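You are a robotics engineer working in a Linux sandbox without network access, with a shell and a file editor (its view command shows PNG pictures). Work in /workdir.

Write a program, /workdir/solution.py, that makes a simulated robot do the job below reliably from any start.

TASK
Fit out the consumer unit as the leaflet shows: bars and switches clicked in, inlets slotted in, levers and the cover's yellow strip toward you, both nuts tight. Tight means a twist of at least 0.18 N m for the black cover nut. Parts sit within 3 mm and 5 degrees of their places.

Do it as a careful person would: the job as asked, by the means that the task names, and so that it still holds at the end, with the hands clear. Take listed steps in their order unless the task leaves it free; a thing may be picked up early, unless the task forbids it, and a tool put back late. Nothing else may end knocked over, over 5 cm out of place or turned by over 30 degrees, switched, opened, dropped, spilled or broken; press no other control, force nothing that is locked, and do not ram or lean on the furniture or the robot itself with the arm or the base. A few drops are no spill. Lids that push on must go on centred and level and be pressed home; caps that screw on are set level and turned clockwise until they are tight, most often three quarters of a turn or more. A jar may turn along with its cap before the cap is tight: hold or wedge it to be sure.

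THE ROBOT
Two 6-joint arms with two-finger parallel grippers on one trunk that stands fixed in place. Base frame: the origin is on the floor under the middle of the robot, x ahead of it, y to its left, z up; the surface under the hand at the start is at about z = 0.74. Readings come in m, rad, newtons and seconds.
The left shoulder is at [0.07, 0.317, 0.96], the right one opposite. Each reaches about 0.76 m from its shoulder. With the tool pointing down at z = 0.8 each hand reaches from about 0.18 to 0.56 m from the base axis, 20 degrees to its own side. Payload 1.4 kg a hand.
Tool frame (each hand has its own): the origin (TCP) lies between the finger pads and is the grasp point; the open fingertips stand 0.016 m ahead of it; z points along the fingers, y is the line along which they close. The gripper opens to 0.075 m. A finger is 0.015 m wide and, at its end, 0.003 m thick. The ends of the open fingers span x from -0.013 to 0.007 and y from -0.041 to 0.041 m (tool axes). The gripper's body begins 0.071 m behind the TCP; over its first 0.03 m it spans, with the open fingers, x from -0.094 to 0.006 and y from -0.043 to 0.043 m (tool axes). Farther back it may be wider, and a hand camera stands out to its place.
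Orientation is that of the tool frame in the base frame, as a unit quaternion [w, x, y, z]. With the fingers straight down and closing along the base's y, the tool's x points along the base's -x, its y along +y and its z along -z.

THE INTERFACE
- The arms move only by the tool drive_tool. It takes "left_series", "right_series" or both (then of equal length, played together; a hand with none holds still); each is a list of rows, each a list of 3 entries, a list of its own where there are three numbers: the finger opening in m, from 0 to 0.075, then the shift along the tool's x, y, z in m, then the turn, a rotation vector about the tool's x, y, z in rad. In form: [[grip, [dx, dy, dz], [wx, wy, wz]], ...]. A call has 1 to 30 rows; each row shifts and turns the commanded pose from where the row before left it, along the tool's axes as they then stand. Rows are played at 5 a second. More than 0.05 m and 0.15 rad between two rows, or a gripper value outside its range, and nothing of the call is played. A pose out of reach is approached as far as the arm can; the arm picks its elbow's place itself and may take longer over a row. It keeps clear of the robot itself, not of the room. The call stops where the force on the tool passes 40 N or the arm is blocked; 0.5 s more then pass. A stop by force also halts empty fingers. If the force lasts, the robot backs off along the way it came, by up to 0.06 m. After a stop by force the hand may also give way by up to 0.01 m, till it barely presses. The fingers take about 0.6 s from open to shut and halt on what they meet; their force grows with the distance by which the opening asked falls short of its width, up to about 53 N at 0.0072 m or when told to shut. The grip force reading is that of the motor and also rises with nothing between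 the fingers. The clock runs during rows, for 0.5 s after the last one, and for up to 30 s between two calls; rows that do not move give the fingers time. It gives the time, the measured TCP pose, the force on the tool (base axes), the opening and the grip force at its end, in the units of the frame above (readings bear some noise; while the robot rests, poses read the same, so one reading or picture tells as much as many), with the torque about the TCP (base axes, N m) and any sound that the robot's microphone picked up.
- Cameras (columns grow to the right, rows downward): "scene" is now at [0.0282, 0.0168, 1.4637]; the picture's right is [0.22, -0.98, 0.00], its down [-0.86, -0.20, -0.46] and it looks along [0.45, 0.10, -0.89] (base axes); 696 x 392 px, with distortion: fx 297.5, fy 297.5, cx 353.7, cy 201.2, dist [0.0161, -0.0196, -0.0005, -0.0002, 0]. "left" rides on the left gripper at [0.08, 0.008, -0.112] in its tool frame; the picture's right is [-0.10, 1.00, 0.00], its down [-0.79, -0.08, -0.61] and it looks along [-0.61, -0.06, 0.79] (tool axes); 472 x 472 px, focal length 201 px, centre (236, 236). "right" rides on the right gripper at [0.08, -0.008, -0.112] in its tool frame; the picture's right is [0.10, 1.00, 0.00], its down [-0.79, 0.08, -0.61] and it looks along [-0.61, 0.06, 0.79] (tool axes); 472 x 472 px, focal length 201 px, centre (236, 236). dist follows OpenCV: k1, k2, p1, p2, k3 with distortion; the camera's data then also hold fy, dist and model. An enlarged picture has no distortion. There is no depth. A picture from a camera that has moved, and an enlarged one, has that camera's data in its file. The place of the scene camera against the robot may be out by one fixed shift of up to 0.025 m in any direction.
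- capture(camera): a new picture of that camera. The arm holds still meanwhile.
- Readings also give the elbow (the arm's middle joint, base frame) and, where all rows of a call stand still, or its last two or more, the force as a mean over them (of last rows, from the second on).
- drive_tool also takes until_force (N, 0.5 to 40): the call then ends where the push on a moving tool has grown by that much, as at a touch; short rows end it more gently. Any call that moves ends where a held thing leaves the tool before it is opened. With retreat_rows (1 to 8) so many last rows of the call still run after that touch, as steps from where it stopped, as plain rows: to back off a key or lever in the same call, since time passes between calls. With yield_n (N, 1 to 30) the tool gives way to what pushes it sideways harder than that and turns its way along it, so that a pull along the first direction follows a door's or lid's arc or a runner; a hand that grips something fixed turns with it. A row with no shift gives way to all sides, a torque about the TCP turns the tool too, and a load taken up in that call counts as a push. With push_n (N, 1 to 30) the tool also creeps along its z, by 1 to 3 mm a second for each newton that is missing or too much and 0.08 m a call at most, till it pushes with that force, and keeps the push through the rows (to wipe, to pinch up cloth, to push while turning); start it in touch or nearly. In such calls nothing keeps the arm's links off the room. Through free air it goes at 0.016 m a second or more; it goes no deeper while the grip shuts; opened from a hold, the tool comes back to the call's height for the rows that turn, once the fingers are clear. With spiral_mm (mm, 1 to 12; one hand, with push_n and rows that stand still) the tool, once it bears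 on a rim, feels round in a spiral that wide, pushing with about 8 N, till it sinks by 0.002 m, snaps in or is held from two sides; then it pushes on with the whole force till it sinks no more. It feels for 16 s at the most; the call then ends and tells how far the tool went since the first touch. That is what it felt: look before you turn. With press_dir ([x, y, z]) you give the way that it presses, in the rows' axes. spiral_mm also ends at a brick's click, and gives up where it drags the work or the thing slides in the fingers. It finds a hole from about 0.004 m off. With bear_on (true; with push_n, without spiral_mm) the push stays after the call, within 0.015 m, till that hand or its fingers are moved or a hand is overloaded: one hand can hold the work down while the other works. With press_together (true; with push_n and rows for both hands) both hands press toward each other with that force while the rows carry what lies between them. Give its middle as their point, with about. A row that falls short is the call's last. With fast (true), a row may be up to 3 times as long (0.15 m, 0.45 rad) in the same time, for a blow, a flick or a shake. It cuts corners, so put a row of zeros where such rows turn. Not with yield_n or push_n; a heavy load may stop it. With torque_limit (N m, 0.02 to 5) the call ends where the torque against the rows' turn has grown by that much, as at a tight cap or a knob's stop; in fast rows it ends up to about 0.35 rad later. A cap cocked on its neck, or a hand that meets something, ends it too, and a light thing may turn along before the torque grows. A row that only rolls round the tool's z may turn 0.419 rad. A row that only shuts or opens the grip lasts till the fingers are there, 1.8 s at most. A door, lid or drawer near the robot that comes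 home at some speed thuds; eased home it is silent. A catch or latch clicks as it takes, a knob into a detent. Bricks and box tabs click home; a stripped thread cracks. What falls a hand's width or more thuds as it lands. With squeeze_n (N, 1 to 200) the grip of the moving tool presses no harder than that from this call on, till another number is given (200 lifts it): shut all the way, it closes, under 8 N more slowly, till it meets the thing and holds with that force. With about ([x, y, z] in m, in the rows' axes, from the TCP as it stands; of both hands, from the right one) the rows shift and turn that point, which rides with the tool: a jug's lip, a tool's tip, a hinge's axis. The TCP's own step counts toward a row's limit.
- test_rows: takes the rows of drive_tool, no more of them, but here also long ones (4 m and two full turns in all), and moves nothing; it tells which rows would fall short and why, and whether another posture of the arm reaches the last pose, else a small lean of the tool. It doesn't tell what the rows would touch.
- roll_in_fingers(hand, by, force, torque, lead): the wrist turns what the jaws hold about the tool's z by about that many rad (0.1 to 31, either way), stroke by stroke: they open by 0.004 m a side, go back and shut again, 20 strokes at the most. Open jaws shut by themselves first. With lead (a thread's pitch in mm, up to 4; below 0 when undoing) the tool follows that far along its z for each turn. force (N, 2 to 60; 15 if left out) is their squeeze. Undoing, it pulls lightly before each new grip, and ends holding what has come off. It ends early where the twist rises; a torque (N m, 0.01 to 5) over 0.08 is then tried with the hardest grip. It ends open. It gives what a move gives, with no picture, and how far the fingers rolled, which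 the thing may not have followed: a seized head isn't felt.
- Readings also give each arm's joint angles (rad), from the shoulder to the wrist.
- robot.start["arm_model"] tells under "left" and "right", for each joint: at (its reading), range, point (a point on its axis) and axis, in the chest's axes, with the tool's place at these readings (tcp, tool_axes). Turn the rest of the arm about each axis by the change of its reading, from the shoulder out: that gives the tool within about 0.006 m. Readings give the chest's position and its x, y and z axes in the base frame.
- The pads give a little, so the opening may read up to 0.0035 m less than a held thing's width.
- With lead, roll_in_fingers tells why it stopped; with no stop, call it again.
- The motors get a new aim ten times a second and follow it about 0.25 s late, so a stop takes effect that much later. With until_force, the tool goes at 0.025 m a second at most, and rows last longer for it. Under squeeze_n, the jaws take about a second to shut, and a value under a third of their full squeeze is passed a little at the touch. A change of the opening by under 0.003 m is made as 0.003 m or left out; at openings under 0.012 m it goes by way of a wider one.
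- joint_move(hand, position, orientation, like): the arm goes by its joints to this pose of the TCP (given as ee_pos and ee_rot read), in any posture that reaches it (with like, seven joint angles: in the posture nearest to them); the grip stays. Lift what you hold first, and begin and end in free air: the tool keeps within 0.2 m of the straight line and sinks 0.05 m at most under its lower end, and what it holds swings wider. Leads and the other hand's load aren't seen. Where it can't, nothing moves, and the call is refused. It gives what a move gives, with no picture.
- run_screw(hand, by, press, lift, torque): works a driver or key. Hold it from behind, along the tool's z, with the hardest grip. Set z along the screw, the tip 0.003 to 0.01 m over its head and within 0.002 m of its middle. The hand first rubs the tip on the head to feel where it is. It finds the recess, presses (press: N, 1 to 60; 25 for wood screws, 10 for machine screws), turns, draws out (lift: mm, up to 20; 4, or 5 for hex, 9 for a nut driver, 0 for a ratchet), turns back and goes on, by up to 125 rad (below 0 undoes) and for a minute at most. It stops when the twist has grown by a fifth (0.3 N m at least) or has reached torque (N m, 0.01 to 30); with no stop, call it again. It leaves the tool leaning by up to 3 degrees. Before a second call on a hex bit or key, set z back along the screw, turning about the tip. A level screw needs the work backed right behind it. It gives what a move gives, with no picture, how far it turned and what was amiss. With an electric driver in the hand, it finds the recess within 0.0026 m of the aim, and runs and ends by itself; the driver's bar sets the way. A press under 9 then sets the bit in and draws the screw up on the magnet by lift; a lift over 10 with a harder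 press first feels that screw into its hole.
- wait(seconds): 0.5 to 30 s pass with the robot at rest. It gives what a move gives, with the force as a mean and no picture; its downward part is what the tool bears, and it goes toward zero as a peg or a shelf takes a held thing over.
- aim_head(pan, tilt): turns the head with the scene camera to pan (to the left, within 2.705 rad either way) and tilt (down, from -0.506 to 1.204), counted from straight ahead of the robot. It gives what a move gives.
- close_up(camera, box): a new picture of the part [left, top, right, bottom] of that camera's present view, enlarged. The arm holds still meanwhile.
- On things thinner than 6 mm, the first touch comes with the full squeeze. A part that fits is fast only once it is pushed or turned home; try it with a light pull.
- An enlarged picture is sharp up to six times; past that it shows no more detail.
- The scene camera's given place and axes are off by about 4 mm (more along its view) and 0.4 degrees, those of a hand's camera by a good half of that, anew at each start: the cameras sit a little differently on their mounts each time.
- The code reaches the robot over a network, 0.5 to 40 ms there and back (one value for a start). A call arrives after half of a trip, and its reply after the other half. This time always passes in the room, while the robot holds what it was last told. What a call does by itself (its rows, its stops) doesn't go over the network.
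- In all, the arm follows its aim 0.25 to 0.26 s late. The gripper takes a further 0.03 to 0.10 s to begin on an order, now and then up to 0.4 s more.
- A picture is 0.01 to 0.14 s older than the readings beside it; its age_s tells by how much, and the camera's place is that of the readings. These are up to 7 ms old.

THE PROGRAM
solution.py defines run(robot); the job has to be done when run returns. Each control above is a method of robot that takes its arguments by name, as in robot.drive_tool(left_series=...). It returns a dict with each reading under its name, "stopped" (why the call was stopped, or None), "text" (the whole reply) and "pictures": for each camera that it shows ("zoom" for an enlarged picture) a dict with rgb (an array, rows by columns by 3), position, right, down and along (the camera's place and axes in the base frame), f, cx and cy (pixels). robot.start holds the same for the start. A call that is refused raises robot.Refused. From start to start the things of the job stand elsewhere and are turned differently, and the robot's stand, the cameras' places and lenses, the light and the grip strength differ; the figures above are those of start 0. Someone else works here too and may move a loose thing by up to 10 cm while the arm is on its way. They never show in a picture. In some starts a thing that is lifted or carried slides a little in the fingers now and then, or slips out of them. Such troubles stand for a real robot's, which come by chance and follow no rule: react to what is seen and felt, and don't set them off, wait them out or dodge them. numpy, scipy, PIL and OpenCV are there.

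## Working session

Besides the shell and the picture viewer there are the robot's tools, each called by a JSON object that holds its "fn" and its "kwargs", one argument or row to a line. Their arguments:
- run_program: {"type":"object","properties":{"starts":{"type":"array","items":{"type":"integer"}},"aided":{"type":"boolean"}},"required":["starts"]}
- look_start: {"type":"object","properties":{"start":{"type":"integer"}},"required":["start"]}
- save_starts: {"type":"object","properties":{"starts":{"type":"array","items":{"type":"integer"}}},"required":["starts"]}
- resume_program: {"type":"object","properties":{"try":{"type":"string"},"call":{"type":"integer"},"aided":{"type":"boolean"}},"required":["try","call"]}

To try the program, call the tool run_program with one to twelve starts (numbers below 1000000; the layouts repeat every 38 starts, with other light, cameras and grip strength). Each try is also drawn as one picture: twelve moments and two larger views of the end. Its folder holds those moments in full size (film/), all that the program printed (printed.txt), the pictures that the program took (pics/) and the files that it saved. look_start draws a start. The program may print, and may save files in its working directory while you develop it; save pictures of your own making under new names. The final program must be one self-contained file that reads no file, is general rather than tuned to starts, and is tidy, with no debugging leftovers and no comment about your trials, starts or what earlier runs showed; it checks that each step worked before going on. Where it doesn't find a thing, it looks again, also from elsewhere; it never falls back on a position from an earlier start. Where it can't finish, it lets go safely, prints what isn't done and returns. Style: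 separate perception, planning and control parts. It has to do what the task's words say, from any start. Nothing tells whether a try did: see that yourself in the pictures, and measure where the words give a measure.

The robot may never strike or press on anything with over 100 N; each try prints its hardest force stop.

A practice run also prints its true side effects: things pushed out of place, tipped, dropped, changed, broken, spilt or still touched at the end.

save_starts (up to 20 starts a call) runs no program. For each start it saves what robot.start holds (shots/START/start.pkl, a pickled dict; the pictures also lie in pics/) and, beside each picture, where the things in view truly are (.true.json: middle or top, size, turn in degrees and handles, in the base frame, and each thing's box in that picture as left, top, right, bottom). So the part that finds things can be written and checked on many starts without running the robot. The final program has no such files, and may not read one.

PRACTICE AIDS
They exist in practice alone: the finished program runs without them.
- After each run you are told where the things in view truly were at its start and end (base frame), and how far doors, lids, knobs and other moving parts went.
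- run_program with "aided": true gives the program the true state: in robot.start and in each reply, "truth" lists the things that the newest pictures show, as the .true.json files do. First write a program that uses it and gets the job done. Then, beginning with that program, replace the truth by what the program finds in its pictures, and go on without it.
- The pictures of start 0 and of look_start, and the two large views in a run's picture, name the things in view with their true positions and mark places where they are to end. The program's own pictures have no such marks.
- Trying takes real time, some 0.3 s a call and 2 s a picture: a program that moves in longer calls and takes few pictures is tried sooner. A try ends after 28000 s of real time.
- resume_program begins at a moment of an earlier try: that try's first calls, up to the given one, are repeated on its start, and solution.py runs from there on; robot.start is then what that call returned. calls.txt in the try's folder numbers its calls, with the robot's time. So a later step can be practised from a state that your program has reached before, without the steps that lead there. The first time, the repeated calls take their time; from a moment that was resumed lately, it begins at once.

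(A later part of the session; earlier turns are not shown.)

```bash
cd /workdir/dev && cat src/h_plan.py src/g_world.py
```

```text
# ======================================================================================
# Planning: grasps, set-downs and ways
# ======================================================================================

PAD = np.array([-1, 0, 8]) * MM  # the point of the tool that is put on a pinch
OPEN, FINGER_GAP = 0.075, 6 * MM
TILTS = np.arange(0, 360, 5) * DEG
FINGER_OUTLINE = np.vstack([np.linspace((tip, 0, 16), (root, 0, -34), 51) for tip, root in ((6.5, 6.5), (-5, -54))]) * MM


def mirrored(*points):
    return sorted({(sx * x, sy * y, z) for x, y, z in points for sx in SIDES for sy in SIDES})


def pinches(kind):
    """Where a thing can be held: closing axis, width, points (mm), cost to carry and to mount it so."""
    never = np.inf
    if kind in SWITCHES:
        width, aside = (17.7, 2.5) if kind == "breaker" else (35.7, 7)
        return [(EY, 44.2, [(0, 0, 56)], 0, 0), (EY, 44.2, [(0, 0, 59)], 0.05, 0.05),
                (EY, 44.2, mirrored((aside, 0, 59)), 0.1, 0.1), (EY, 44.2, [(aside + 2.5, 0, 59)], 0.15, 0.15),
                (EY, 44.2, [(aside + 2.5, 0, 62)], 0.25, 0.25), (EX, width, [(0, 0, 48)], 0.1, never),
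                (EX, width, mirrored((0, 28, 35)), 0.4, never), (EZ, 44, mirrored((aside, 34, 22)), 0.5, never)]
    if kind in BARS:
        return [(EY, 13, [(0, 0, 12)], 0, 0), (EY, 13, [(0, 0, 14.5)], 0.1, 0.1),
                (EX, 60, mirrored((0, 3.5, 11)), 0.05, never), (EX, 60, mirrored((0, 4.5, 14)), 0.15, never),
                (EX, 60, mirrored((0, 6, 14)), 0.3, never), (EX, 60, [(0, 0, 16.5)], 0.3, 0.8),
                (EZ, 26, mirrored((0, 3.5, 13)), 0.2, never), (EZ, 26, mirrored((14, 6, 13)), 0.4, never)]
    if kind == "inlet":
        return [(EY, 14.8, [(0, 0, 22)], 0, 0), (EY, 14.8, [(0, 0, 29)], 0.1, 0.1),
                (EX, 44, [(0, 0, 24)], 0.2, never), (EX, 44, [(0, 0, 35), (0, 0, 37.5)], 0.35, 0.1),
                (EX, 44, mirrored((0, 2.5, 24), (0, 5, 26)), 0.3, never), (EZ, 36, mirrored((0, 2.5, 18)), 0.2, never)]
    if kind == "nut":
        return [(EX, 24, [(0, 0, 21)], 0, 0), (EX, 24, mirrored((0, 0, 15), (0, 2.5, 23)), 0.3, never)]
    return [(EY, 52.8, [(0, 0, 43)], 0, 0), (EY, 52.8, [(0, 0, 45.5)], 0.2, 0.2),
            (EY, 52.8, mirrored((40, 0, 43)), 0.5, 0.5), (EY, 52.8, mirrored((80, 0, 43)), 1.2, never)]


class Grasps:
    """All grasps of one kind of thing, as arrays over (pinch and side, tilt)."""

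    def __init__(self, kind):
        poses, rest = [], []
        for axis, width, points, carry, mount in pinches(kind):
            for point, side in itertools.product(points, SIDES):
                across = np.roll(axis, 1)
                R = rot(TILTS[:, None] * axis) @ np.column_stack([np.cross(side * axis, across), side * axis, across])
                poses.append(pose(np.array(point) * MM - R @ PAD, R))
                rest.append((width * MM, carry, mount))
        self.T = np.array(poses)
        self.width, carry, self.mount_cost = np.repeat(np.array(rest).T[..., None], len(TILTS), 2)
        centres = gripper_points(self.T, self.width + 2 * FINGER_GAP)
        slack = (SHAPES[kind].distance(centres, 0.04) - GRIPPER[:, 3]).min(-1)
        self.cost = np.where(slack > 1.4 * MM, carry, np.inf)
        if kind in SWITCHES and kind != "main switch":  # the fingers should not rub the nose of the neighbour on the left
            x, _, z = np.moveaxis(FINGER_OUTLINE @ np.swapaxes(self.T[..., :3, :3], -1, -2) + self.T[..., None, :3, 3], -1, 0)
            beyond = np.where(z < 66 * MM, -x - SHAPES[kind].high[0], -MM).max(-1) / MM
            self.mount_cost = self.mount_cost + 0.15 * (beyond + 1) + 0.6 * np.maximum(beyond - 4, 0)


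grasps_of = functools.cache(Grasps)


def gripper_spheres():
    """Spheres that fill the shut gripper: centre, radius, and the side to which each opens."""
    rows = [(88, 0, -123, 17, 0)] + [(x, 0, -122, 9, 0) for x in (0, 20, 40, 60)]
    rows += [(-44, 0, z, 30, 0) for z in (-100, -130, -160)] + [(-83, 0, -98, 15, 0)]
    rows += [(x, y, -76, 12, 0) for x in (-82, -57, -31, -6) for y in (-33, -11, 11, 33)]
    for side in SIDES:
        rows += [(x, side * y, z, 2, side) for x, z in ((-92, -54), (4, -54), (-44, -65)) for y in (6, 18, 30)]
        for z in (14.6, 10, 5, -1, -8, -16, -25, -35, -48):
            back = np.interp(-z, (-16, 34, 48), (-5, -54, -78))
            radius = np.interp(-z, (-16, 10, 52), (1.3, 4, 13))
            count = int(np.ceil((6.5 - back) / (radius + 6))) + 1
            rows += [(x, side * radius, z, radius, side) for x in np.linspace(back + 1.4 * radius, 6.5 - radius, count)]
    return np.array(rows) * (MM, MM, MM, MM, 1)


GRIPPER = gripper_spheres()


def gripper_points(T, opening):
    local = GRIPPER[:, :3] + (np.asarray(opening)[..., None] / 2 * GRIPPER[:, 4])[..., None] * EY
    return local @ np.swapaxes(T[..., :3, :3], -1, -2) + T[..., None, :3, 3]


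def hand_points(kinematics, T, opening):
    centres = gripper_points(T, opening)
    centres[:, :5] += kinematics.camera_skew * GRIPPER[:5, :1] * T[:, None, :3, 1]
    return centres


def arm_spheres(model, q, opening):
    """Centres and radii, margins included, of spheres round gripper, wrist and forearm."""
    joints, axes, T = model.rough_chain(q)
    wrist = [joints[:, 4] + s * axes[:, 4] for s in (0, 0.035, 0.07)]
    forearm = [joints[:, 3] + s * (joints[:, 2] - joints[:, 3]) for s in (0, 0.2, 0.4)]
    centres = np.concatenate([hand_points(model.kinematics, T, opening), np.stack(wrist + forearm, 1)], 1)
    return centres, np.r_[GRIPPER[:, 3] + 0.03 * np.linalg.norm(GRIPPER[:, :3] - 2 * PAD, axis=1), [0.048] * 6]


def room_to_itself(kinematics, q, opening):
    """How far the hand keeps from trunk and upper arm as the robot reckons it, less a margin."""
    joints, _, T = kinematics.chain(q)
    centres = hand_points(kinematics, T, opening)
    upper, offsets = joints[:, 2:3] - joints[:, 1:2], centres - joints[:, 1:2]
    along = np.clip((offsets * upper).sum(2, keepdims=True) / kinematics.UPPER ** 2, -0.3, 1)
    to_arm = (np.linalg.norm(offsets - along * upper, axis=2) - GRIPPER[:, 3]).min(1) - 0.05
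    radii = GRIPPER[:, 3] + 0.026 * (np.arange(len(GRIPPER)) == 0)
    return np.minimum(to_arm, slack(centres, radii, [Body("trunk", np.eye(4))], 0.04)[:, 0]) - 7 * MM


def slack(centres, radii, bodies, far=0.03):
    """For each set of spheres, its distance from each body, up to `far`."""
    result = np.full((len(centres), len(bodies)), far)
    points, radii = centres.reshape(-1, 3), np.broadcast_to(radii, centres.shape[:2]).ravel()
    (x, y, z), reach = np.ascontiguousarray(points.T), radii + far
    for k, body in enumerate(bodies):
        middle, half = body.middle, np.abs(body.T[:3, :3]) @ (body.shape.high - body.shape.middle)
        close = np.flatnonzero(np.abs(y - middle[1]) < half[1] + reach)
        close = close[(np.abs(x[close] - middle[0]) < half[0] + reach[close]) & (z[close] < middle[2] + half[2] + reach[close])]
        if len(close):
            distance = body.shape.distance(apply(inv(body.T), points[close]), reach[close]) - radii[close]
            np.minimum.at(result[:, k], close // centres.shape[1], distance)
    return result


def same_poses(kind, T):
    """The poses in which a thing looks and fits as in this one."""
    count = 24 if kind == "nut" else 2 if kind in BARS + ("inlet",) else 1
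    return list(T @ pose(rotation=rot(np.arange(count)[:, None] * 2 * np.pi / count * EZ)))


def skewed(tools, angle):
    """Tool poses turned about the upright through their pads."""
    R = rot(angle * EZ) @ tools[..., :3, :3]
    return pose(tools[..., :3, 3] + (tools[..., :3, :3] - R) @ PAD, R)


def opening_for(width, skew=0):
    return np.minimum(width + 2 * FINGER_GAP + 0.07 * abs(skew), OPEN)


# A pose of a thing along its way. With a skew, the fingers come at an angle and turn the thing as they shut.
Stage = collections.namedtuple("Stage", "role T price skew", defaults=(0, 0))
Move = collections.namedtuple("Move", "cost grasp hand width opening source pick place target final blockers")


class Planner:
    """Finds the cheapest chain of grasps and set-downs that brings a thing to its place."""
    LIFT = 0.06
    LEAST_ROOM = 0.07
    BLOCKER_COST = 2.5

    def __init__(self, world, models):
        self.world, self.models = world, models
        self.shunned = []  # hands and tool poses that have failed

    def free_spots(self, body, away_from=(), count=6):
        """Roomy places on the table, well apart and within easy reach."""
        x, y = np.mgrid[0.235:0.62:0.015, -0.66:0.67:0.015].reshape(2, -1)
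        spots = np.column_stack([x, y, np.full_like(x, TABLE_Z)])
        need = 0.1 if body.kind == "cover" else body.shape.radius
        room = slack(spots[:, None], 0.0, self.world.others(body), need + 0.08).min(1) - need
        room = np.minimum(room, 3 * (self.world.inside_table(spots) - need - 0.01))
        reach = np.array([np.linalg.norm(spots[:, :2] - m.kinematics.root[:2], axis=1) for m in self.models.values()])
        usable = (room > 8 * MM) & (reach.min(0) < 0.52)
        for other in away_from:
            usable &= np.linalg.norm(spots - other.middle, axis=1) > 0.15
        strain = np.maximum(np.abs(reach - 0.38) - 0.06, 0)
        chosen = []
        for cost in itertools.islice(itertools.cycle((strain[0], strain[1], strain.sum(0))), count):
            worth = np.where(usable, room - cost - 0.05 * np.linalg.norm(spots - body.middle, axis=1), -np.inf)
            if worth.max() > -np.inf:
                chosen.append(spots[worth.argmax()])
                usable &= np.linalg.norm(spots - chosen[-1], axis=1) > 0.07
        return chosen

    def _stations(self, body, away_from=()):
        """Poses in which the thing could be set down on the way: as it rests now, or upright."""
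        up = np.round(body.T[2, :3])
        ups = [EZ] if up[2] > 0 else [EZ, up] if up[2] == 0 and body.kind != "nut" else [EZ, FALLEN_UPS["nut"][1]]
        return [resting(body.kind, up, x, y, yaw) for x, y, _ in self.free_spots(body, away_from)
                for up in ups for yaw in np.arange(0, 360, 20) * DEG]

    def _strain(self, hand, tools):
        """What it costs an arm to take these poses; infinite where it cannot."""
        model = self.models[hand]
        (q, room), (_, above) = (model.rough_joints(shifted(tools, z * EZ)) for z in (0, self.LIFT))
        room = np.minimum(np.minimum(room, above), 1.25 - np.abs(q[..., 4]))
        cost = 0.3 * (1 + tools[..., 2, 2]) + 0.5 * np.exp(-np.abs(room) / 0.12) + np.exp(-(model.kinematics.bend(q) / 0.55) ** 2)
        return np.where(room > self.LEAST_ROOM, cost, np.inf)

    def _reach_costs(self, grasps, stages):
        """Costs over (stage, hand, pinch, tilt) as far as the arms' reach and the table decide them."""
        costs = np.full((len(stages), len(HANDS)) + grasps.cost.shape, np.inf, np.float32)
        poses = np.array([stage.T for stage in stages])
        sorts = np.array([(stage.skew, stage.price, *stage.T[2].round(4)) for stage in stages])
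        for sort in np.unique(sorts, axis=0):
            rows = np.flatnonzero((sorts == sort).all(1))
            T = poses[rows[0]] @ grasps.T
            level = (np.abs(T[..., 2, 1]) < 0.2) & (T[..., 2, 2] < -0.2) & np.isfinite(grasps.cost)
            low = gripper_points(T[level], grasps.width[level])[..., 2] - GRIPPER[:, 3] + 0.04 * (GRIPPER[:, 2] - 0.016)
            pinch, tilt = np.argwhere(level)[low.min(1) > TABLE_Z + MM].T
            tools = skewed(poses[rows, None] @ grasps.T[pinch, tilt], sort[0])
            for h, hand in enumerate(HANDS):
                costs[rows[:, None], h, pinch, tilt] = sort[1] + grasps.cost[pinch, tilt] / 2 + self._strain(hand, tools)
        return costs

    def _slack(self, hand, tools, opening, bodies):
        """The room between the arm and each body; the last is the trunk, which overhangs the table."""
        model = self.models[hand]
        q, above = (model.rough_joints(shifted(tools, z * EZ))[0] for z in (0, self.LIFT))
        gaps = slack(*arm_spheres(model, q, opening), bodies, 0.012)
        for joints in (q, (q + above) / 2, above) * int(tools[:, 0, 3].min() < 0.38):
            gaps[:, -1] = np.minimum(gaps[:, -1], room_to_itself(model.kinematics, joints, opening))
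        return gaps

    def _add_clutter(self, costs, grasps, stage, bodies, prices):
        """Adds to one stage's costs what it takes to pass close by bodies or to move them away."""
        for h, hand in enumerate(HANDS):
            open_ = np.isfinite(costs[h])
            if open_.any():
                tools = skewed(stage.T @ grasps.T[open_], stage.skew)
                gaps = self._slack(hand, tools, opening_for(grasps.width[open_], stage.skew), bodies)
                costs[h][open_] += np.where(gaps < MM, prices, 0).sum(1) + 0.4 * np.exp(-np.abs(gaps).min(1) / (3 * MM))

    def _stages(self, body, place, keep):
        """Where a thing can be taken, set down on the way and mounted; a switch may go on the rail leaning."""
        if body.kind == "nut" and abs(body.T[2, 2]) > 0.9:
            stages = [Stage("start", T) for T in same_poses("nut", body.T)]
        else:
            skews = (0,) if body.kind == "cover" else (0, 1, -1, 2, -2, 3, -3)
            stages = [Stage("start", body.T, 0.6 * abs(k) ** 1.6, 11 * DEG * k) for k in skews]
        stages += [Stage("station", T) for T in self._stations(body, keep)]
        if place is not None:
            stages += [Stage("goal", T) for T in same_poses(body.kind, place)]
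            for lean in (2.5, 5, 7.5, 10) * (body.kind in SWITCHES):
                stages.append(Stage("goal", place @ turned(np.eye(4), lean * DEG * EX, (0, -0.025, 0.005)), 0.14 * lean))
        return stages

    def first_move(self, body, place=None, keep=(), grasp=None):
        """The first move toward a place in the unit, or, without one, out of the way of those to keep."""
        grasps, others, stages = grasps_of(body.kind), self.world.others(body), self._stages(body, place, keep)
        role, costs = np.array([stage.role for stage in stages]), self._reach_costs(grasps, stages)
        slant = 1 + grasps.T[..., 2, 2]
        costs[role == "goal"] += grasps.mount_cost + (2.5 if body.kind in LATCHING else 1) * slant + 4 * np.maximum(slant - 0.18, 0)
        for (hand, tool), (node, stage) in itertools.product(self.shunned, enumerate(stages)):
            if np.linalg.norm(stage.T[:3, 3] - tool[:3, 3]) < 0.09:
                tools = skewed(stage.T @ grasps.T, stage.skew)
                alike = np.einsum("ij,...ij", tool[:3, :3], tools[..., :3, :3]) > 2.9
                costs[node, HANDS.index(hand)] += 0.6 * alike * (np.linalg.norm(tools[..., :3, 3] - tool[:3, 3], axis=-1) < 0.02)
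        if grasp:
            costs[role == "start"] = np.inf
            costs[(0,) + grasp] = 0
        checked = np.zeros(len(stages), bool)
        checked[0] = bool(grasp)
        while True:
            cost, chain, (h, pinch, tilt) = self._cheapest(costs, role, "station" if place is None else "goal")
            if not np.isfinite(cost):
                return None
            if checked[chain].all():
                break
            for node in set(chain) - set(np.flatnonzero(checked)):
                stage = stages[node]
                bodies = [body] * bool(stage.skew) + others
                movable = [not (b.fixed or b in (body, *keep) or b.kind == "cover" or stage.role == "station") for b in bodies]
                self._add_clutter(costs[node], grasps, stage, bodies, np.where(movable, self.BLOCKER_COST, np.inf))
                if stage.role == "station" and not self.world.has_room(body, stage.T):
                    costs[node] = np.inf
                checked[node] = True
        source, target = stages[chain[0]], stages[chain[1]]
        pick, width = skewed(source.T @ grasps.T[pinch, tilt], source.skew), grasps.width[pinch, tilt]
        final = target.role == "goal"
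        lean = 0 if final else min(self.LEANS, key=lambda k: costs[chain[1], h, pinch].take(tilt + k, mode="wrap") + self.LEANS[k])
        tool = target.T @ grasps.T[pinch].take(tilt + lean, 0, mode="wrap")
        openings = opening_for(width, np.array([source.skew, 0]))
        gaps = self._slack(HANDS[h], np.array([pick, tool]), openings, others).min(0)
        blockers = [other for other, room in zip(others, gaps) if room < MM]
        self.skew = source.skew
        return Move(cost, (h, pinch, tilt), HANDS[h], width, openings[0], source.T, pick, tool, target.T, final, blockers)

    def poke(self, point):
        """A hand and a pose in which its shut fingertips bear on a point from above; or None."""
        yaw, tilt = np.mgrid[0:360:10, -32:33:4].reshape(2, -1, 1) * DEG
        R = rot(yaw * EZ) @ rot((np.pi + tilt) * EY)
        corner = np.where(R[:, 2, :1] < 0, (6.5, 0, 16), (-5, 0, 16)) * MM
        tools = pose(point - (R @ corner[..., None])[..., 0], R)
        costs = np.array([self._strain(hand, tools) + 4 * (1 + R[:, 2, 2]) + (tilt[:, 0] == 0) for hand in HANDS])
        for hand, row in zip(HANDS, costs):
            row[self._slack(hand, shifted(tools, 2 * MM * EZ), np.zeros(len(tools)), self.world.others(None)).min(1) < MM] = np.inf
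        h, best = np.unravel_index(costs.argmin(), costs.shape)
        if np.isfinite(costs.min()):
            return HANDS[h], tools[best]

    def stroke(self, nut):
        """A hand, and the tool's poses in the nut's frame for a long clockwise stroke; or None."""
        grasps, others = grasps_of("nut"), self.world.others(nut)
        poses = np.array(same_poses("nut", nut.T))[::-1]
        stages = [Stage("goal", T) for T in poses]
        costs = self._reach_costs(grasps, stages) + grasps.mount_cost + 1 + grasps.T[..., 2, 2]
        for stage_costs, stage in zip(costs, stages):
            self._add_clutter(stage_costs, grasps, stage, others, np.inf)
        counts = np.arange(3, 16)
        totals = np.array([sum(np.roll(costs, -k, 0) for k in range(count)) / count + 10 / (count - 1) for count in counts])
        length, first, h, pinch, tilt = np.unravel_index(totals.argmin(), totals.shape)
        if np.isfinite(totals.min()):
            return HANDS[h], inv(nut.T) @ np.roll(poses, -first, 0)[:counts[length]] @ grasps.T[pinch, tilt]

    # A thing may be let go leaning by so many steps of tilt, at this cost; it then settles by itself.
    LEANS = {0: 0, 1: 0.15, -1: 0.15, 2: 0.5, -2: 0.5}

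    def _cheapest(self, costs, role, aim):
        """The cost of the best chain, the poses along it, and its first grasp."""
        arrive = costs.copy()
        for lean, price in self.LEANS.items():
            np.minimum(arrive, np.roll(costs, -lean, -1) + price, arrive, where=(role == "station")[:, None, None, None])
        leave, arrive = costs.reshape(len(costs), -1), arrive.reshape(len(costs), -1)
        ends = np.where(role == aim, 0, np.inf).astype(np.float32)
        to_go = ends
        for _ in range(4):
            holding = arrive + np.where(role == "start", np.inf, to_go)[:, None]
            options = 1 + leave + holding.min(0)
            to_go = np.minimum(ends, options.min(1))
        chain = [np.where(role == "start", to_go, np.inf).argmin()]
        while role[chain[-1]] != aim and np.isfinite(to_go[chain[-1]]):
            chain.append(holding[:, options[chain[-1]].argmin()].argmin())
        return to_go[chain[0]], chain, np.unravel_index(options[chain[0]].argmin(), costs.shape[1:])


class Router:
    """Finds a way through free air for one arm and what it holds."""
    MARGIN = 0.025

    def __init__(self, world, model, opening, load):
        self.bodies, self.model, self.opening = world.others(None), model, opening
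        self.load = load  # points on the held thing, in the tool's frame
        self.low, self.high = model.kinematics.low + 0.04, model.kinematics.high - 0.04
        self.low[1:3] = -0.6, -1.22

    def _spheres(self, q):
        centres, radii = arm_spheres(self.model, q, np.full(len(q), self.opening))
        T = self.model.rough_chain(q)[2]
        load = self.load @ np.swapaxes(T[:, :3, :3], 1, 2) + T[:, None, :3, 3]
        return np.concatenate([centres, load], 1), np.r_[radii, np.zeros(len(self.load))]

    def _lifted(self, q, height):
        """A posture above this one with nothing lower than the height, leaning outward if need be."""
        centres, radii = self._spheres(q[None])
        rise = max(TABLE_Z + height - (centres[0, :, 2] - radii).min(), 0)
        T = shifted(self.model.rough_chain(q)[2], rise * EZ)
        out = np.array([np.cos(q[0]), np.sin(q[0]), 0])
        options = [shifted(turned(T, lean * np.cross(out, EZ)), -0.04 * lean * out) for lean in np.arange(0, 1, 0.04)]
        joints, room = self.model.rough_joints(np.array(options))
        return np.clip(joints[np.minimum(room, 0.06).argmax()], self.low, self.high)

    def _judge(self, corners):
        """The way through these corners, rounded off, and by how much it lacks room."""
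        way = np.vstack([np.linspace(a, b, 3 + int(np.abs(b - a) @ (14, 14, 12, 7, 6, 4)), endpoint=False)
                         for a, b in zip(corners, corners[1:])] + [corners[-1]])
        way[1:-1] = (way[:-2] + 4 * way[1:-1] + way[2:]) / 6
        centres, radii = self._spheres(way)
        room = np.minimum(slack(centres, radii, self.bodies, self.MARGIN).min(1), (centres[..., 2] - radii).min(1) - TABLE_Z)
        own = room_to_itself(self.model.kinematics, way, np.full(len(way), self.opening))
        need = self.MARGIN
        for end in (0, -1):
            away = np.linalg.norm(centres - centres[end], axis=2).min(1)
            need = np.minimum(need, room[end] - 3 * MM + 0.3 * np.maximum(away - 0.03, 0))
        return way, np.maximum(need - room, 0).sum() + np.maximum(min(own[0], own[-1], 0) - own, 0).sum()

    def way(self, start, goal):
        """Joint angles from start to goal, or None."""
        random, best, least = np.random.default_rng(0), None, np.inf
        for trial in range(250):
            if trial < 3:
                corners = np.array([start] + [self._lifted(q, 0.115 + 0.04 * trial) for q in (start, goal)] + [goal])
                corners = np.insert(corners, 2, corners[1:3].mean(0), 0)
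            else:
                corners = best.copy()
                k = random.integers(1, 4)
                corners[k] = np.clip(corners[k] + random.normal(0, random.choice((0.05, 0.15, 0.4)), 6), self.low, self.high)
            way, lack = self._judge(corners)
            if lack < 2 * MM:
                return way
            if lack < least:
                best, least = corners, lack
        return None

    def viewpoints(self, mount, points, count=240):
        """Postures all over the work space, high enough for an arm that is badly known, and which points each has in view."""
        q = np.random.default_rng(0).uniform((-1.1, -0.3, -0.9, -0.3, -0.9, -1.9), (1.1, 1.1, 1, 1.45, 0.9, 1.9), (25 * count, 6))
        T = self.model.rough_chain(q)[2]
        q = q[(T[:, 2, 2] < -0.6) & (np.abs(T[:, 2, 3] - 0.93) < 0.05)][:count]
        centres, radii = self._spheres(q)
        q = q[((centres[..., 2] - radii).min(1) > TABLE_Z + 0.125) & (slack(centres, radii, self.bodies, 0.07).min(1) > 0.06)]
        cameras = self.model.rough_chain(q)[2] @ mount
        x, y, z = np.moveaxis((points - cameras[:, None, :3, 3]) @ cameras[:, :3, :3], 2, 0)
        return q, (np.abs(x) < 0.8 * z) & (y > -z) & (y < 0.1 * z) & (z < 0.42)


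class World:
    """What is known of the table and of the things on it."""

    def __init__(self, outline, bodies, trunk, kinds):
        self.bodies, self.trunk, self.kinds = bodies, trunk, kinds
        self.lost_at = []  # where the missing things were last known to be
        hull = ConvexHull(outline)
        self.table_edges = hull.equations

    def of_kind(self, kind):
        return [body for body in self.bodies if body.kind == kind]

    @property
    def unit(self):
        return self.of_kind("unit")[0]

    def loose(self, kind=None):
        return [body for body in self.bodies if not body.fixed and kind in (None, body.kind)]

    def others(self, body):
        return [other for other in self.bodies + [self.trunk] if other is not body]

    def missing(self, held=()):
        known = collections.Counter(body.kind for body in self.bodies + list(held))
        return list((collections.Counter(self.kinds) - known).elements())

    def lose(self, body):
        self.bodies = [other for other in self.bodies if other is not body]
        self.lost_at.append(body.middle)

    def notice_gaps(self, picture):
        """Counts the loose things as lost in whose place the picture shows bare table."""
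        for body in self.loose():
            corners = apply(body.T, body.shape.corners)
            if picture.holds(picture.project(corners)).mean() > 0.5:
                pixels, _ = picture.grid(corners, 200)
                scenery = Scenery(picture, [body])
                solid, _, shade = scenery.cast(pixels)
                top = (solid >= 0) & (shade[:, 0] > 0.95 * scenery.colour[solid, 0]) & (scenery.colour[solid] != BRASS).any(1)
                wood = (picture.classes_at(pixels[top]) == WOODEN).sum() / (top.sum() + 8)
                if wood > 0.25: say("  wood", body.kind, wood, picture.f)
                if wood > 0.62:
                    self.lose(body)

    def review(self, picture):
        """Counts the loose things as lost whose edges the picture does not show."""
        for body in self.loose():
            twin = Body(body.kind, body.T)
            support, count = Fit([picture], [twin], [sliding(twin, 2 * MM, 2 * DEG)], self.others(body), (4, 3)).support()
            if support < 0.5 and count > 25:
                say("  review", body.kind, support, count)
                self.lose(body)

    def spots_in_view(self, picture, spots):
        pixels = picture.project(spots)
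        return picture.holds(pixels, 0.08 * picture.size) & (Scenery(picture, self.others(None)).cast(pixels)[0] < 0)

    def hiding_places(self, scene):
        """Spots all over the table, weighted by how likely a thing lies there that the scene picture missed."""
        x, y = np.mgrid[0.14:0.8:0.02, -0.7:0.71:0.02].reshape(2, -1)
        spots = np.column_stack([x, y, np.full_like(x, TABLE_Z + 0.01)])
        spots = spots[(self.inside_table(spots + np.outer(x < 0.25, 0.05 * EX)) > 0) & (slack(spots[:, None], 0.0, self.bodies).min(1) > 0.008)]
        weights = 0.1 + ~self.spots_in_view(scene, spots) + 3 * (spots[:, 0] < 0.22) * (spots[:, 1] > -0.2)
        for place in self.lost_at:
            weights += 5 * np.exp(-(np.linalg.norm((spots - place)[:, :2], axis=1) / 0.1) ** 2)
        return spots, weights

    def inside_table(self, points):
        """How far points lie inside the table's edge."""
        return -(points[:, :2] @ self.table_edges[:, :2].T + self.table_edges[:, 2]).max(1)

    def way_out(self, body):
        """The shift that brings a thing out from under the trunk."""
        points = apply(inv(self.trunk.T) @ body.T, body.shape.points) + (-6 * MM, 0, 0)
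        front, side, _ = self.trunk.shape.high
        return (front - points[np.abs(points[:, 1]) < side + 0.012, 0]).max(initial=0) * np.array([1, 0, 0.1])

    def has_room(self, body, T):
        """Whether a thing could rest at T, on the table and clear of all others."""
        points = apply(T, body.shape.points[:300])
        overhang = 0.03 if body.kind == "cover" else -0.01
        return self.inside_table(points).min() > -overhang and not self.way_out(Body(body.kind, T)).any() and all(
            other.shape.distance(apply(inv(other.T), points), 0.01).min() > 8 * MM for other in self.others(body))
```

```bash
cd /workdir/dev && cat src/i_arm.py src/f_track.py
```

```text
# ======================================================================================
# Control: one arm
# ======================================================================================


class Trouble(Exception):
    """A step did not work as planned."""


class Lag:
    """Learns how far the command has to lead each joint.

    A Kalman filter holds six values each for: a plain offset, friction, friction that grows with
    the load, and sag under the load; its last value is the weight of the held thing.
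    """
    SPREAD = np.r_[[0.002] * 6, [0.003] * 6, [0.03] * 6, [0.03] * 6, 0]
    JITTER = np.diag([0.55 * MM] * 3 + [0.002] * 3)  # of the tool's command

    def __init__(self, kinematics):
        self.kinematics = kinematics
        self.values = np.r_[[0] * 6, 0.006, 0.007, 0.007, 0.009, 0.009, 0.007, [0.05] * 6, [0] * 7]
        self.covariance = np.diag(self.SPREAD ** 2)

    def _terms(self, q, lead, centre):
        load = self.kinematics.weight_torques(q) / self.kinematics.STIFFNESS
        return np.column_stack([np.eye(6), np.diag(lead), np.diag(lead * np.abs(load)), np.diag(load),
                                self.kinematics.give(q, centre)[:, 2]])

    def predict(self, q, lead, centre):
        return self._terms(q, lead, centre) @ self.values

    def learn(self, q, lead, centre, lag, sliding_joints):
        H = self._terms(q, lead, centre)[sliding_joints]
        jitter = np.linalg.solve(self.kinematics.jacobian(q), self.JITTER)[sliding_joints]
        spread = H @ self.covariance @ H.T + jitter @ jitter.T + 0.0015 ** 2 * np.eye(len(H))
        surprise = lag[sliding_joints] - H @ self.values
        gain = np.linalg.solve(spread, H @ self.covariance).T / max(1, surprise @ np.linalg.solve(spread, surprise) / 25)
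        self.values += gain @ surprise
        self.covariance += np.diag(0.003 * self.SPREAD ** 2) - gain @ H @ self.covariance

    def restart(self, which, value, spread):
        """Sets some of the values anew."""
        self.values[which], self.covariance[which], self.covariance[:, which] = value, 0, 0
        self.covariance[which, which] = spread ** 2


class Arm:
    """Drives one arm to true poses in spite of its friction, and keeps track of what it holds."""
    ROW_SHIFT, ROW_TURN = 0.04, 0.13
    CLEAR_VIEW = (88, 0, 384, 296)  # the part of the hand camera's view above the gripper's body

    def __init__(self, robot, hand):
        self.robot, self.hand, start = robot, hand, robot.start
        self.kinematics = Kinematics(hand, start["arm_model"][hand], np.array(start["chest position"]))
        self.model, self.lag = ArmModel(self.kinematics), Lag(self.kinematics)
        self.q, self.play = self.kinematics.from_reading(start[hand + "_joint angles"]), np.zeros(6)
        self.snaps, self.pops, self.slipped = 0, 0, False
        self.note(start)
        self.mount = inv(self.read_pose) @ camera_pose(start["pictures"][hand])
        self.command, self.sent, self.grip = self.q, self.read_pose, OPEN
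        self.colours, self.adrift = None, True
        self.held, self.hold = None, np.eye(4)

    def note(self, reply):
        q = self.kinematics.from_reading(reply[self.hand + "_joint angles"])
        self.model.moved(q - self.q)
        self.q, self.reply = q, reply
        heard = str(reply.get("heard"))
        self.snaps += heard.count("snap") + heard.count("click")
        self.pops += heard.count("pop")
        self.opening = reply[self.hand + "_gripper_width"]
        self.force = np.array(reply[self.hand + "_wrist_force"])
        rotation = Rotation.from_quat(np.roll(reply[self.hand + "_ee_rot"], -1))
        self.read_pose = pose(reply[self.hand + "_ee_pos"], rotation.as_matrix())

    @property
    def pose(self):
        return self.model.tool(self.q, self.play)

    @property
    def held_pose(self):
        return self.pose @ self.hold

    def take(self, body):
        """Notes that the hand now holds this body, or nothing."""
        self.held, self.hold = body, inv(self.pose) @ body.T if body else np.eye(4)
        self.slipped = False
        weight = WEIGHTS[body.kind] if body else 0
        self.lag.restart([-1], weight, 0.3 * weight)

    def jump(self, q):
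        """Goes to these joint angles by the robot's own way; only for free air."""
        T = self.kinematics.forward(q)
        quaternion = np.roll(Rotation.from_matrix(T[:3, :3]).as_quat(), 1)
        self.play = np.clip(self.play + (q - self.q) / ArmModel.HALF_PLAY, -1, 1)
        self.note(self.robot.joint_move(hand=self.hand, position=T[:3, 3].tolist(), orientation=quaternion.tolist()))
        self.command, self.sent, self.adrift = np.array(q), T, False
        self.lag.restart(range(6), 0, 0.001)

    def lose_command(self):
        """Notes that the robot has set its command by itself, near the pose that it reads."""
        self.command, self.sent, self.adrift = self.q, self.kinematics.forward(self.q), True
        self.lag.restart(range(6), 0, 0.015)

    def send(self, commands, **options):
        """Plays commanded joint angles as rows of the tool; rows count to four decimals."""
        rows = []
        for T in self.kinematics.forward(commands):
            count = int(max(np.divide(gap(self.sent, T), (0.049, 0.148)))) + 1
            for part in between(self.sent, T, np.arange(1, count + 1) / count):
                step = inv(self.sent) @ part
                twist = np.r_[step[:3, 3], rotvec(step)].round(4)
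                twist *= np.abs(twist).max() > 1.5e-4
                self.sent = self.sent @ pose(twist[:3], rot(twist[3:]))
                rows.append([float(self.grip), twist[:3].tolist(), twist[3:].tolist()])
        self.command = commands[-1]
        for first in range(0, len(rows), 30):
            self.note(self.robot.drive_tool(**{self.hand + "_series": rows[first:first + 30]}, **options))
            if self.reply["stopped"] or "out of reach" in self.reply["text"] and len(commands) > 1:
                self.lose_command()
                self.slipped |= "left the tool" in self.reply["text"]
                raise Trouble("the %s arm fell short: %s" % (self.hand, self.reply["stopped"] or "out of reach"))

    def follow(self, way, speed=1.0, touching=False, **options):
        """Brings the joints' readings along a way, easing in and out and leading them by their friction."""
        way = np.vstack([self.q, way])
        poses = self.kinematics.forward(way)
        lengths = [max(np.divide(gap(a, b), (self.ROW_SHIFT, self.ROW_TURN))) for a, b in zip(poses, poses[1:])]
        along = np.cumsum([0] + lengths)
        count = int(along[-1] / speed + min(4, along[-1])) + 3
        pace = np.minimum(np.minimum((np.arange(count) + 0.5) / 3, ((count - np.arange(count)) / 6) ** 2), 1)
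        stops = along[-1] * np.cumsum(np.r_[0, pace]) / pace.sum()
        rows = np.column_stack([np.interp(stops, along, joint) for joint in way.T])
        if not touching and self.kinematics.bend(rows[-1]) < 0.8:
            rows = self._with_run_up(rows)
        centre = apply(self.hold, self.held.shape.middle) if self.held else PAD
        middle, full = (self.lag.predict(self.q, np.full(6, lead), centre) for lead in (0, 1))
        lead, commands = np.clip((self.command - self.q - middle) / (full - middle), -0.5, 0.5), []
        for before, after in zip(rows, rows[1:]):
            lead = np.clip(lead + (after - before) / 0.0015, -1, 1)
            self.play = np.clip(self.play + (after - before) / ArmModel.HALF_PLAY, -1, 1)
            commands.append(after + self.lag.predict(after, lead, centre))
        self.send(commands, **options)
        moved = (self.q - rows[0]) * lead > 0.006
        self.play = np.clip(self.play - (rows[-1] - self.q) / ArmModel.HALF_PLAY * ~moved, -1, 1)
        log("follow", self.hand, rows[0], rows[-1], self.q, self.command, lead, len(commands), touching, self.held and self.held.kind, self.lag.values.copy())
        if not touching:
            self.lag.learn(self.q, lead, centre, self.command - self.q, moved & (np.abs(lead) == 1))

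    def _with_run_up(self, rows):
        """Lets a nearly straight arm end by stretching; else its friction would take a side by chance."""
        bend = self.kinematics.bend(rows[-1])
        fold = (np.sqrt(bend ** 2 + 0.035) - bend) * np.array([0, -0.5, 1, -0.5, 0, 0])
        rows = np.vstack([rows, rows[-1], rows[-1]])
        rows[-5:] += np.outer((0.6, 1, 0.5, 0.15, 0), fold)
        return rows

    def joints_for(self, T):
        """The readings at which the tool gets to T from here, with the play taken up on the way."""
        change = self.model.joints(T, self.play) - self.q
        q = self.model.joints(T, np.where(np.abs(change) > 0.001, np.sign(change), self.play))
        return np.clip(q, self.kinematics.low + 0.02, self.kinematics.high - 0.02)

    def move(self, *poses, speed=0.3, **options):
        """Brings the tool through these poses in straight lines."""
        way = []
        for A, B in zip((self.pose,) + poses, poses):
            count = int(max(np.divide(gap(A, B), (0.015, 0.2)))) + 1
            way += [self.joints_for(step) for step in between(A, B, np.arange(1, count + 1) / count)]
        self.follow(way, speed, **options)

    def twist(self, poses, torque):
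        """Turns a gripped thing through these poses; tells whether it has stopped the hand with this torque."""
        try:
            self.move(*poses, speed=1.1, touching=True, torque_limit=torque)
        except Trouble:
            if "torque" not in (self.reply["stopped"] or ""):
                raise
            return True
        return False

    def push(self, force, point=PAD):
        """Adds a force at a point of the tool to what the tool bears on."""
        self.send(np.linspace(self.command, self.command + self.kinematics.give(self.q, point) @ force, 3)[1:])

    def set_grip(self, opening, **options):
        self.grip = min(opening, OPEN)
        for _ in range(2):
            with contextlib.suppress(Trouble):
                return self.send([self.command], **options)

    def fingers(self):
        T = self.pose
        return [Body("finger " + name, T @ pose(side * self.opening / 2 * EY)) for name, side in zip("-+", SIDES)]

    def picture(self, wide=False):
        if wide:
            data = self.robot.capture(camera=self.hand)["pictures"][self.hand]
            data = dict(data, rgb=data["rgb"][:self.CLEAR_VIEW[3]])
        else:
            data = self.robot.close_up(camera=self.hand, box=list(self.CLEAR_VIEW))["pictures"]["zoom"]
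        if self.colours is None:
            self.colours = colour_table(data["rgb"])
        return Picture(data, self.colours, self.pose @ self.mount)

    def find_own_fingers(self):
        """Corrects where the camera sits on the gripper."""
        picture = self.picture(wide=True)
        fit = Fit([picture], self.fingers(), [Freedom([picture], picture.T[:3, 3], 3 * MM)], (), (12, 6, 3, 3), 400)
        say("mount", self.hand, ((inv(self.pose) @ picture.T - self.mount)[:3, 3] / MM), fit.support())
        if fit.support()[0] > 0.5:
            self.mount = inv(self.pose) @ picture.T

    def look(self, world, target=None, wide=False):
        """Measures the tool, what it holds and a loose target; gives the picture's fit."""
        picture, start = self.picture(wide), self.pose
        seen = [body for body in world.bodies if body.kind != "leaflet"
                and np.linalg.norm(body.middle - start[:3, 3]) < body.shape.radius + (0.5 if wide else 0.3)
                and picture.holds(picture.project(apply(body.T, body.shape.points))).sum() > 30] or [world.unit]
        rest = [body for body in world.others(None) if body not in seen]
        held, before = [self.held] * bool(self.held), [body.T for body in seen]
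        for attempt in range(3):
            root = self.model.doubt(self.q, self.play, attempt)
            picture.T, fingers = start @ self.mount, self.fingers()
            own = Freedom([picture] + fingers + held, start[:3, 3], basis=root)
            freedoms = [own] + [sliding(body, 2 * MM, min(2 * DEG, 2 * MM / body.shape.radius)) for body in seen if not body.fixed]
            for body in held:
                body.T = start @ self.hold
                freedoms.append(gripped(body, start, picture))
            if np.linalg.norm(root[:3]) > 4 * MM:
                align_roughly(picture, own, world, fingers + held)
            fit = Fit([picture], seen + held, freedoms, fingers + rest, (12, 6, 3))
            share, count = fit.support(*seen)
            fit.picture, fit.good, fit.bad = picture, share > 0.5, share <= 0.5 and count > 150
            for body, T in zip(seen, before):
                body.T = body.T if body is target and fit.good else T
            if fit.good:
                log("look", self.hand, self.q, self.play, start, picture.T @ inv(self.mount), root, np.linalg.inv(fit.information)[:6, :6], self.held and self.held.kind, self.force)
                self.model.learn(self.q, self.play, picture.T @ inv(self.mount), np.linalg.inv(fit.information)[:6, :6], attempt)
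            if fit.good or count < 40:
                break
        if self.held:
            self._follow_held(fit, fingers + seen)
        show(self, fit, start, attempt)
        if not fit.good:
            picture.T = start @ self.mount
        return fit

    def _follow_held(self, fit, others):
        """Notes how the held thing now lies in the fingers; it is searched for if it seems to have slid."""
        body, tool = self.held, fit.picture.T @ inv(self.mount)
        hold, support = inv(tool) @ body.T, fit.support(body)[0]
        slid = np.linalg.norm(apply(hold @ inv(self.hold), PAD) - PAD) > 2.5 * MM
        if support > 0.45:
            self.hold = hold
        if slid or support < 0.6:
            better = refit_held(fit.picture, body, others, tool)
            say("  refit", support, better, slid, err(self.hold, inv(tool) @ body.T))
            if better > max(0.55, support + (0.03 if slid else 0.15)):
                self.hold = inv(tool) @ body.T


class Head:
    """The scene camera, aimed at the table once and for all."""

    def __init__(self, robot):
        self.robot, self.colours = robot, None
        robot.aim_head(pan=0, tilt=1.05)
        whole = Picture(robot.capture(camera="scene")["pictures"]["scene"], None)
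        self.T, self.width = whole.T, whole.size[0]
        self.band = np.clip(whole.project([(0.9, 0, TABLE_Z + 0.07), (0.125, 0, TABLE_Z)])[:, 1], 0, whole.size[1])

    def picture(self, across=4, down=3):
        """The table, put together from so many enlarged parts."""
        rows = np.linspace(*self.band, down + 1).astype(int).tolist()
        columns = np.linspace(0, self.width, across + 1).astype(int).tolist()
        data = stitched([self.robot.close_up(camera="scene", box=[left, top, right, bottom])["pictures"]["zoom"]
                         for top, bottom in zip(rows, rows[1:]) for left, right in zip(columns, columns[1:])])
        if self.colours is None:
            self.colours = colour_table(data["rgb"])
        return Picture(data, self.colours, self.T)


# ======================================================================================
# Perception: where a hand truly is
# ======================================================================================


class ArmModel:
    """Learns from the hand's camera how the true tool pose differs from the motors' readings.

    A Kalman filter holds six values each for: the place of the arm's foot, the joints' offsets,
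    their sag, their play, the play taken up by weight, the tool's seat, and a rest that is
    only valid near the present posture.
    """
    FOOT, OFFSET, SAG, PLAY, DROOP, SEAT, REST = (slice(k, k + 6) for k in range(0, 42, 6))
    USUAL = 1e-3 * np.ravel([[0, 0, 0, 0, -10, 0], [0] * 6, [0, 0.6, -0.5, 8, 6, 1], [-2.8, -0.7, 0, -0.4, -0.8, -0.8],
                             [0, 0, 0, 1.5, 2, 1.3], [0] * 6, [0] * 6])
    SPREAD = 1e-3 * np.ravel([[25, 25, 6, 5, 12, 8], [15, 15, 15, 55, 50, 40], [0, 1, 1.5, 4, 5, 3], [0.7] * 6,
                              [0, 0, 0, 1.5, 1.5, 2], [1.5, 1.5, 1.5, 5, 5, 5], [0.8, 0.8, 0.7, 2.5, 2.5, 2.5]])
    HALF_PLAY = 0.003

    def __init__(self, kinematics):
        self.kinematics = kinematics
        self.values, self.covariance = self.USUAL.copy(), np.diag(self.SPREAD ** 2)

    def _motion(self, *parts):
        twist = sum(self.values[part] for part in parts)
        return pose(twist[:3], rot(twist[3:]))

    def _joint_errors(self, q, play):
        """The matrix that turns the filter's values into errors of the joint angles."""
        load = self.kinematics.weight_torques(q)
        factors = (0, 1, load, play, np.tanh(load / 0.08), 0, 0)
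        return np.hstack([np.eye(6) * factor for factor in factors])

    def tool(self, q, play=0.0):
        true = q + self._joint_errors(q, play) @ self.values
        return self._motion(self.FOOT) @ self.kinematics.forward(true) @ self._motion(self.SEAT, self.REST)

    def rough_chain(self, q):
        """Joints' points and axes and the tool's pose for many readings, without sag and play."""
        points, axes, T = self.kinematics.chain(q + self.values[self.OFFSET])
        foot = self._motion(self.FOOT)
        return apply(foot, points), axes, foot @ T @ self._motion(self.SEAT, self.REST)

    def rough_joints(self, T):
        """Readings for many tool poses, without sag and play, and their room to the limits."""
        plain = inv(self._motion(self.FOOT)) @ T @ inv(self._motion(self.SEAT, self.REST))
        return self.kinematics.inverse(plain, self.values[self.OFFSET])

    def joints(self, T, play=0.0):
        q, _ = self.rough_joints(T)
        return q + self.values[self.OFFSET] - self._joint_errors(q, play) @ self.values

    def moved(self, change):
        """Forgets the local rest as the joints move away."""
        keep = np.ones(42)
        keep[self.REST] = np.exp(-0.15 - np.linalg.norm(change) / 0.7)
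        self.values *= keep
        self.covariance = self.covariance * np.outer(keep, keep) + np.diag((1 - keep ** 2) * self.SPREAD ** 2)

    def _effect(self, q, play):
        T = self.kinematics.forward(q)
        H = self.kinematics.jacobian(q + self.values[self.OFFSET]) @ self._joint_errors(q, play)
        H[:, self.SEAT] = H[:, self.REST] = np.kron(np.eye(2), self.tool(q, play)[:3, :3])
        H[:, self.FOOT] = np.eye(6)
        H[:3, 3:6] = np.cross(np.eye(3), T[:3, 3]).T
        return H

    def _widened(self, slip):
        """The covariance, if the arm is taken to have slipped so many times beyond what is usual."""
        return self.covariance + np.diag(slip * np.r_[[0] * 36, [0.005] * 3, [0.012] * 3]) ** 2

    def doubt(self, q, play=0.0, slip=0):
        """A root of the covariance of the tool's shift and turn."""
        H = self._effect(q, play)
        return np.linalg.cholesky(H @ self._widened(slip) @ H.T)

    def learn(self, q, play, T, left, slip=0):
        """Takes in that the tool was seen at T; `left` is the covariance left, in units of the doubt."""
        self.covariance = self._widened(slip)
        root = self.doubt(q, play)
        gain = np.linalg.solve(root, self._effect(q, play) @ self.covariance).T
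        for _ in range(3):
            now = self.tool(q, play)
            self.values += gain @ np.linalg.solve(root, np.r_[T[:3, 3] - now[:3, 3], rotvec(T @ inv(now))])
        self.covariance += gain @ (left - np.eye(6)) @ gain.T


def align_roughly(picture, freedom, world, carried):
    """Moves a badly known camera until the picture shows wood where the table is bare."""
    grid = np.mgrid[4:picture.size[0]:14, 4:picture.size[1]:14].reshape(2, -1).T.astype(float)
    scenery = Scenery(picture, carried + world.bodies)
    solid, depth, _ = scenery.cast(grid)
    on_things = scenery.body[solid] >= len(carried)
    things = apply(picture.T, picture.rays(grid[on_things]) * depth[on_things, None])
    wood = picture.on_level(grid[solid < 0], TABLE_Z)
    wood = wood[world.inside_table(wood) > 0][::2]
    random = np.random.default_rng(0)
    mean, covariance = np.zeros(6), np.eye(6)
    for _ in range(6):
        amounts = random.multivariate_normal(mean, covariance, 1000)
        twists = amounts @ freedom.basis.T
        moved = (np.vstack([things, wood]) - freedom.pivot - twists[:, None, :3]) @ rot(twists[:, 3:]) + freedom.pivot
        wooden = picture.classes_at(picture.project(moved)) == WOODEN
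        score = wooden[:, len(things):].sum(1) - wooden[:, :len(things)].sum(1) - 0.3 * (amounts ** 2).sum(1)
        best = amounts[np.argsort(-score)[:50]]
        mean, covariance = best.mean(0), np.cov(best.T)
    freedom.move(best[0])
```

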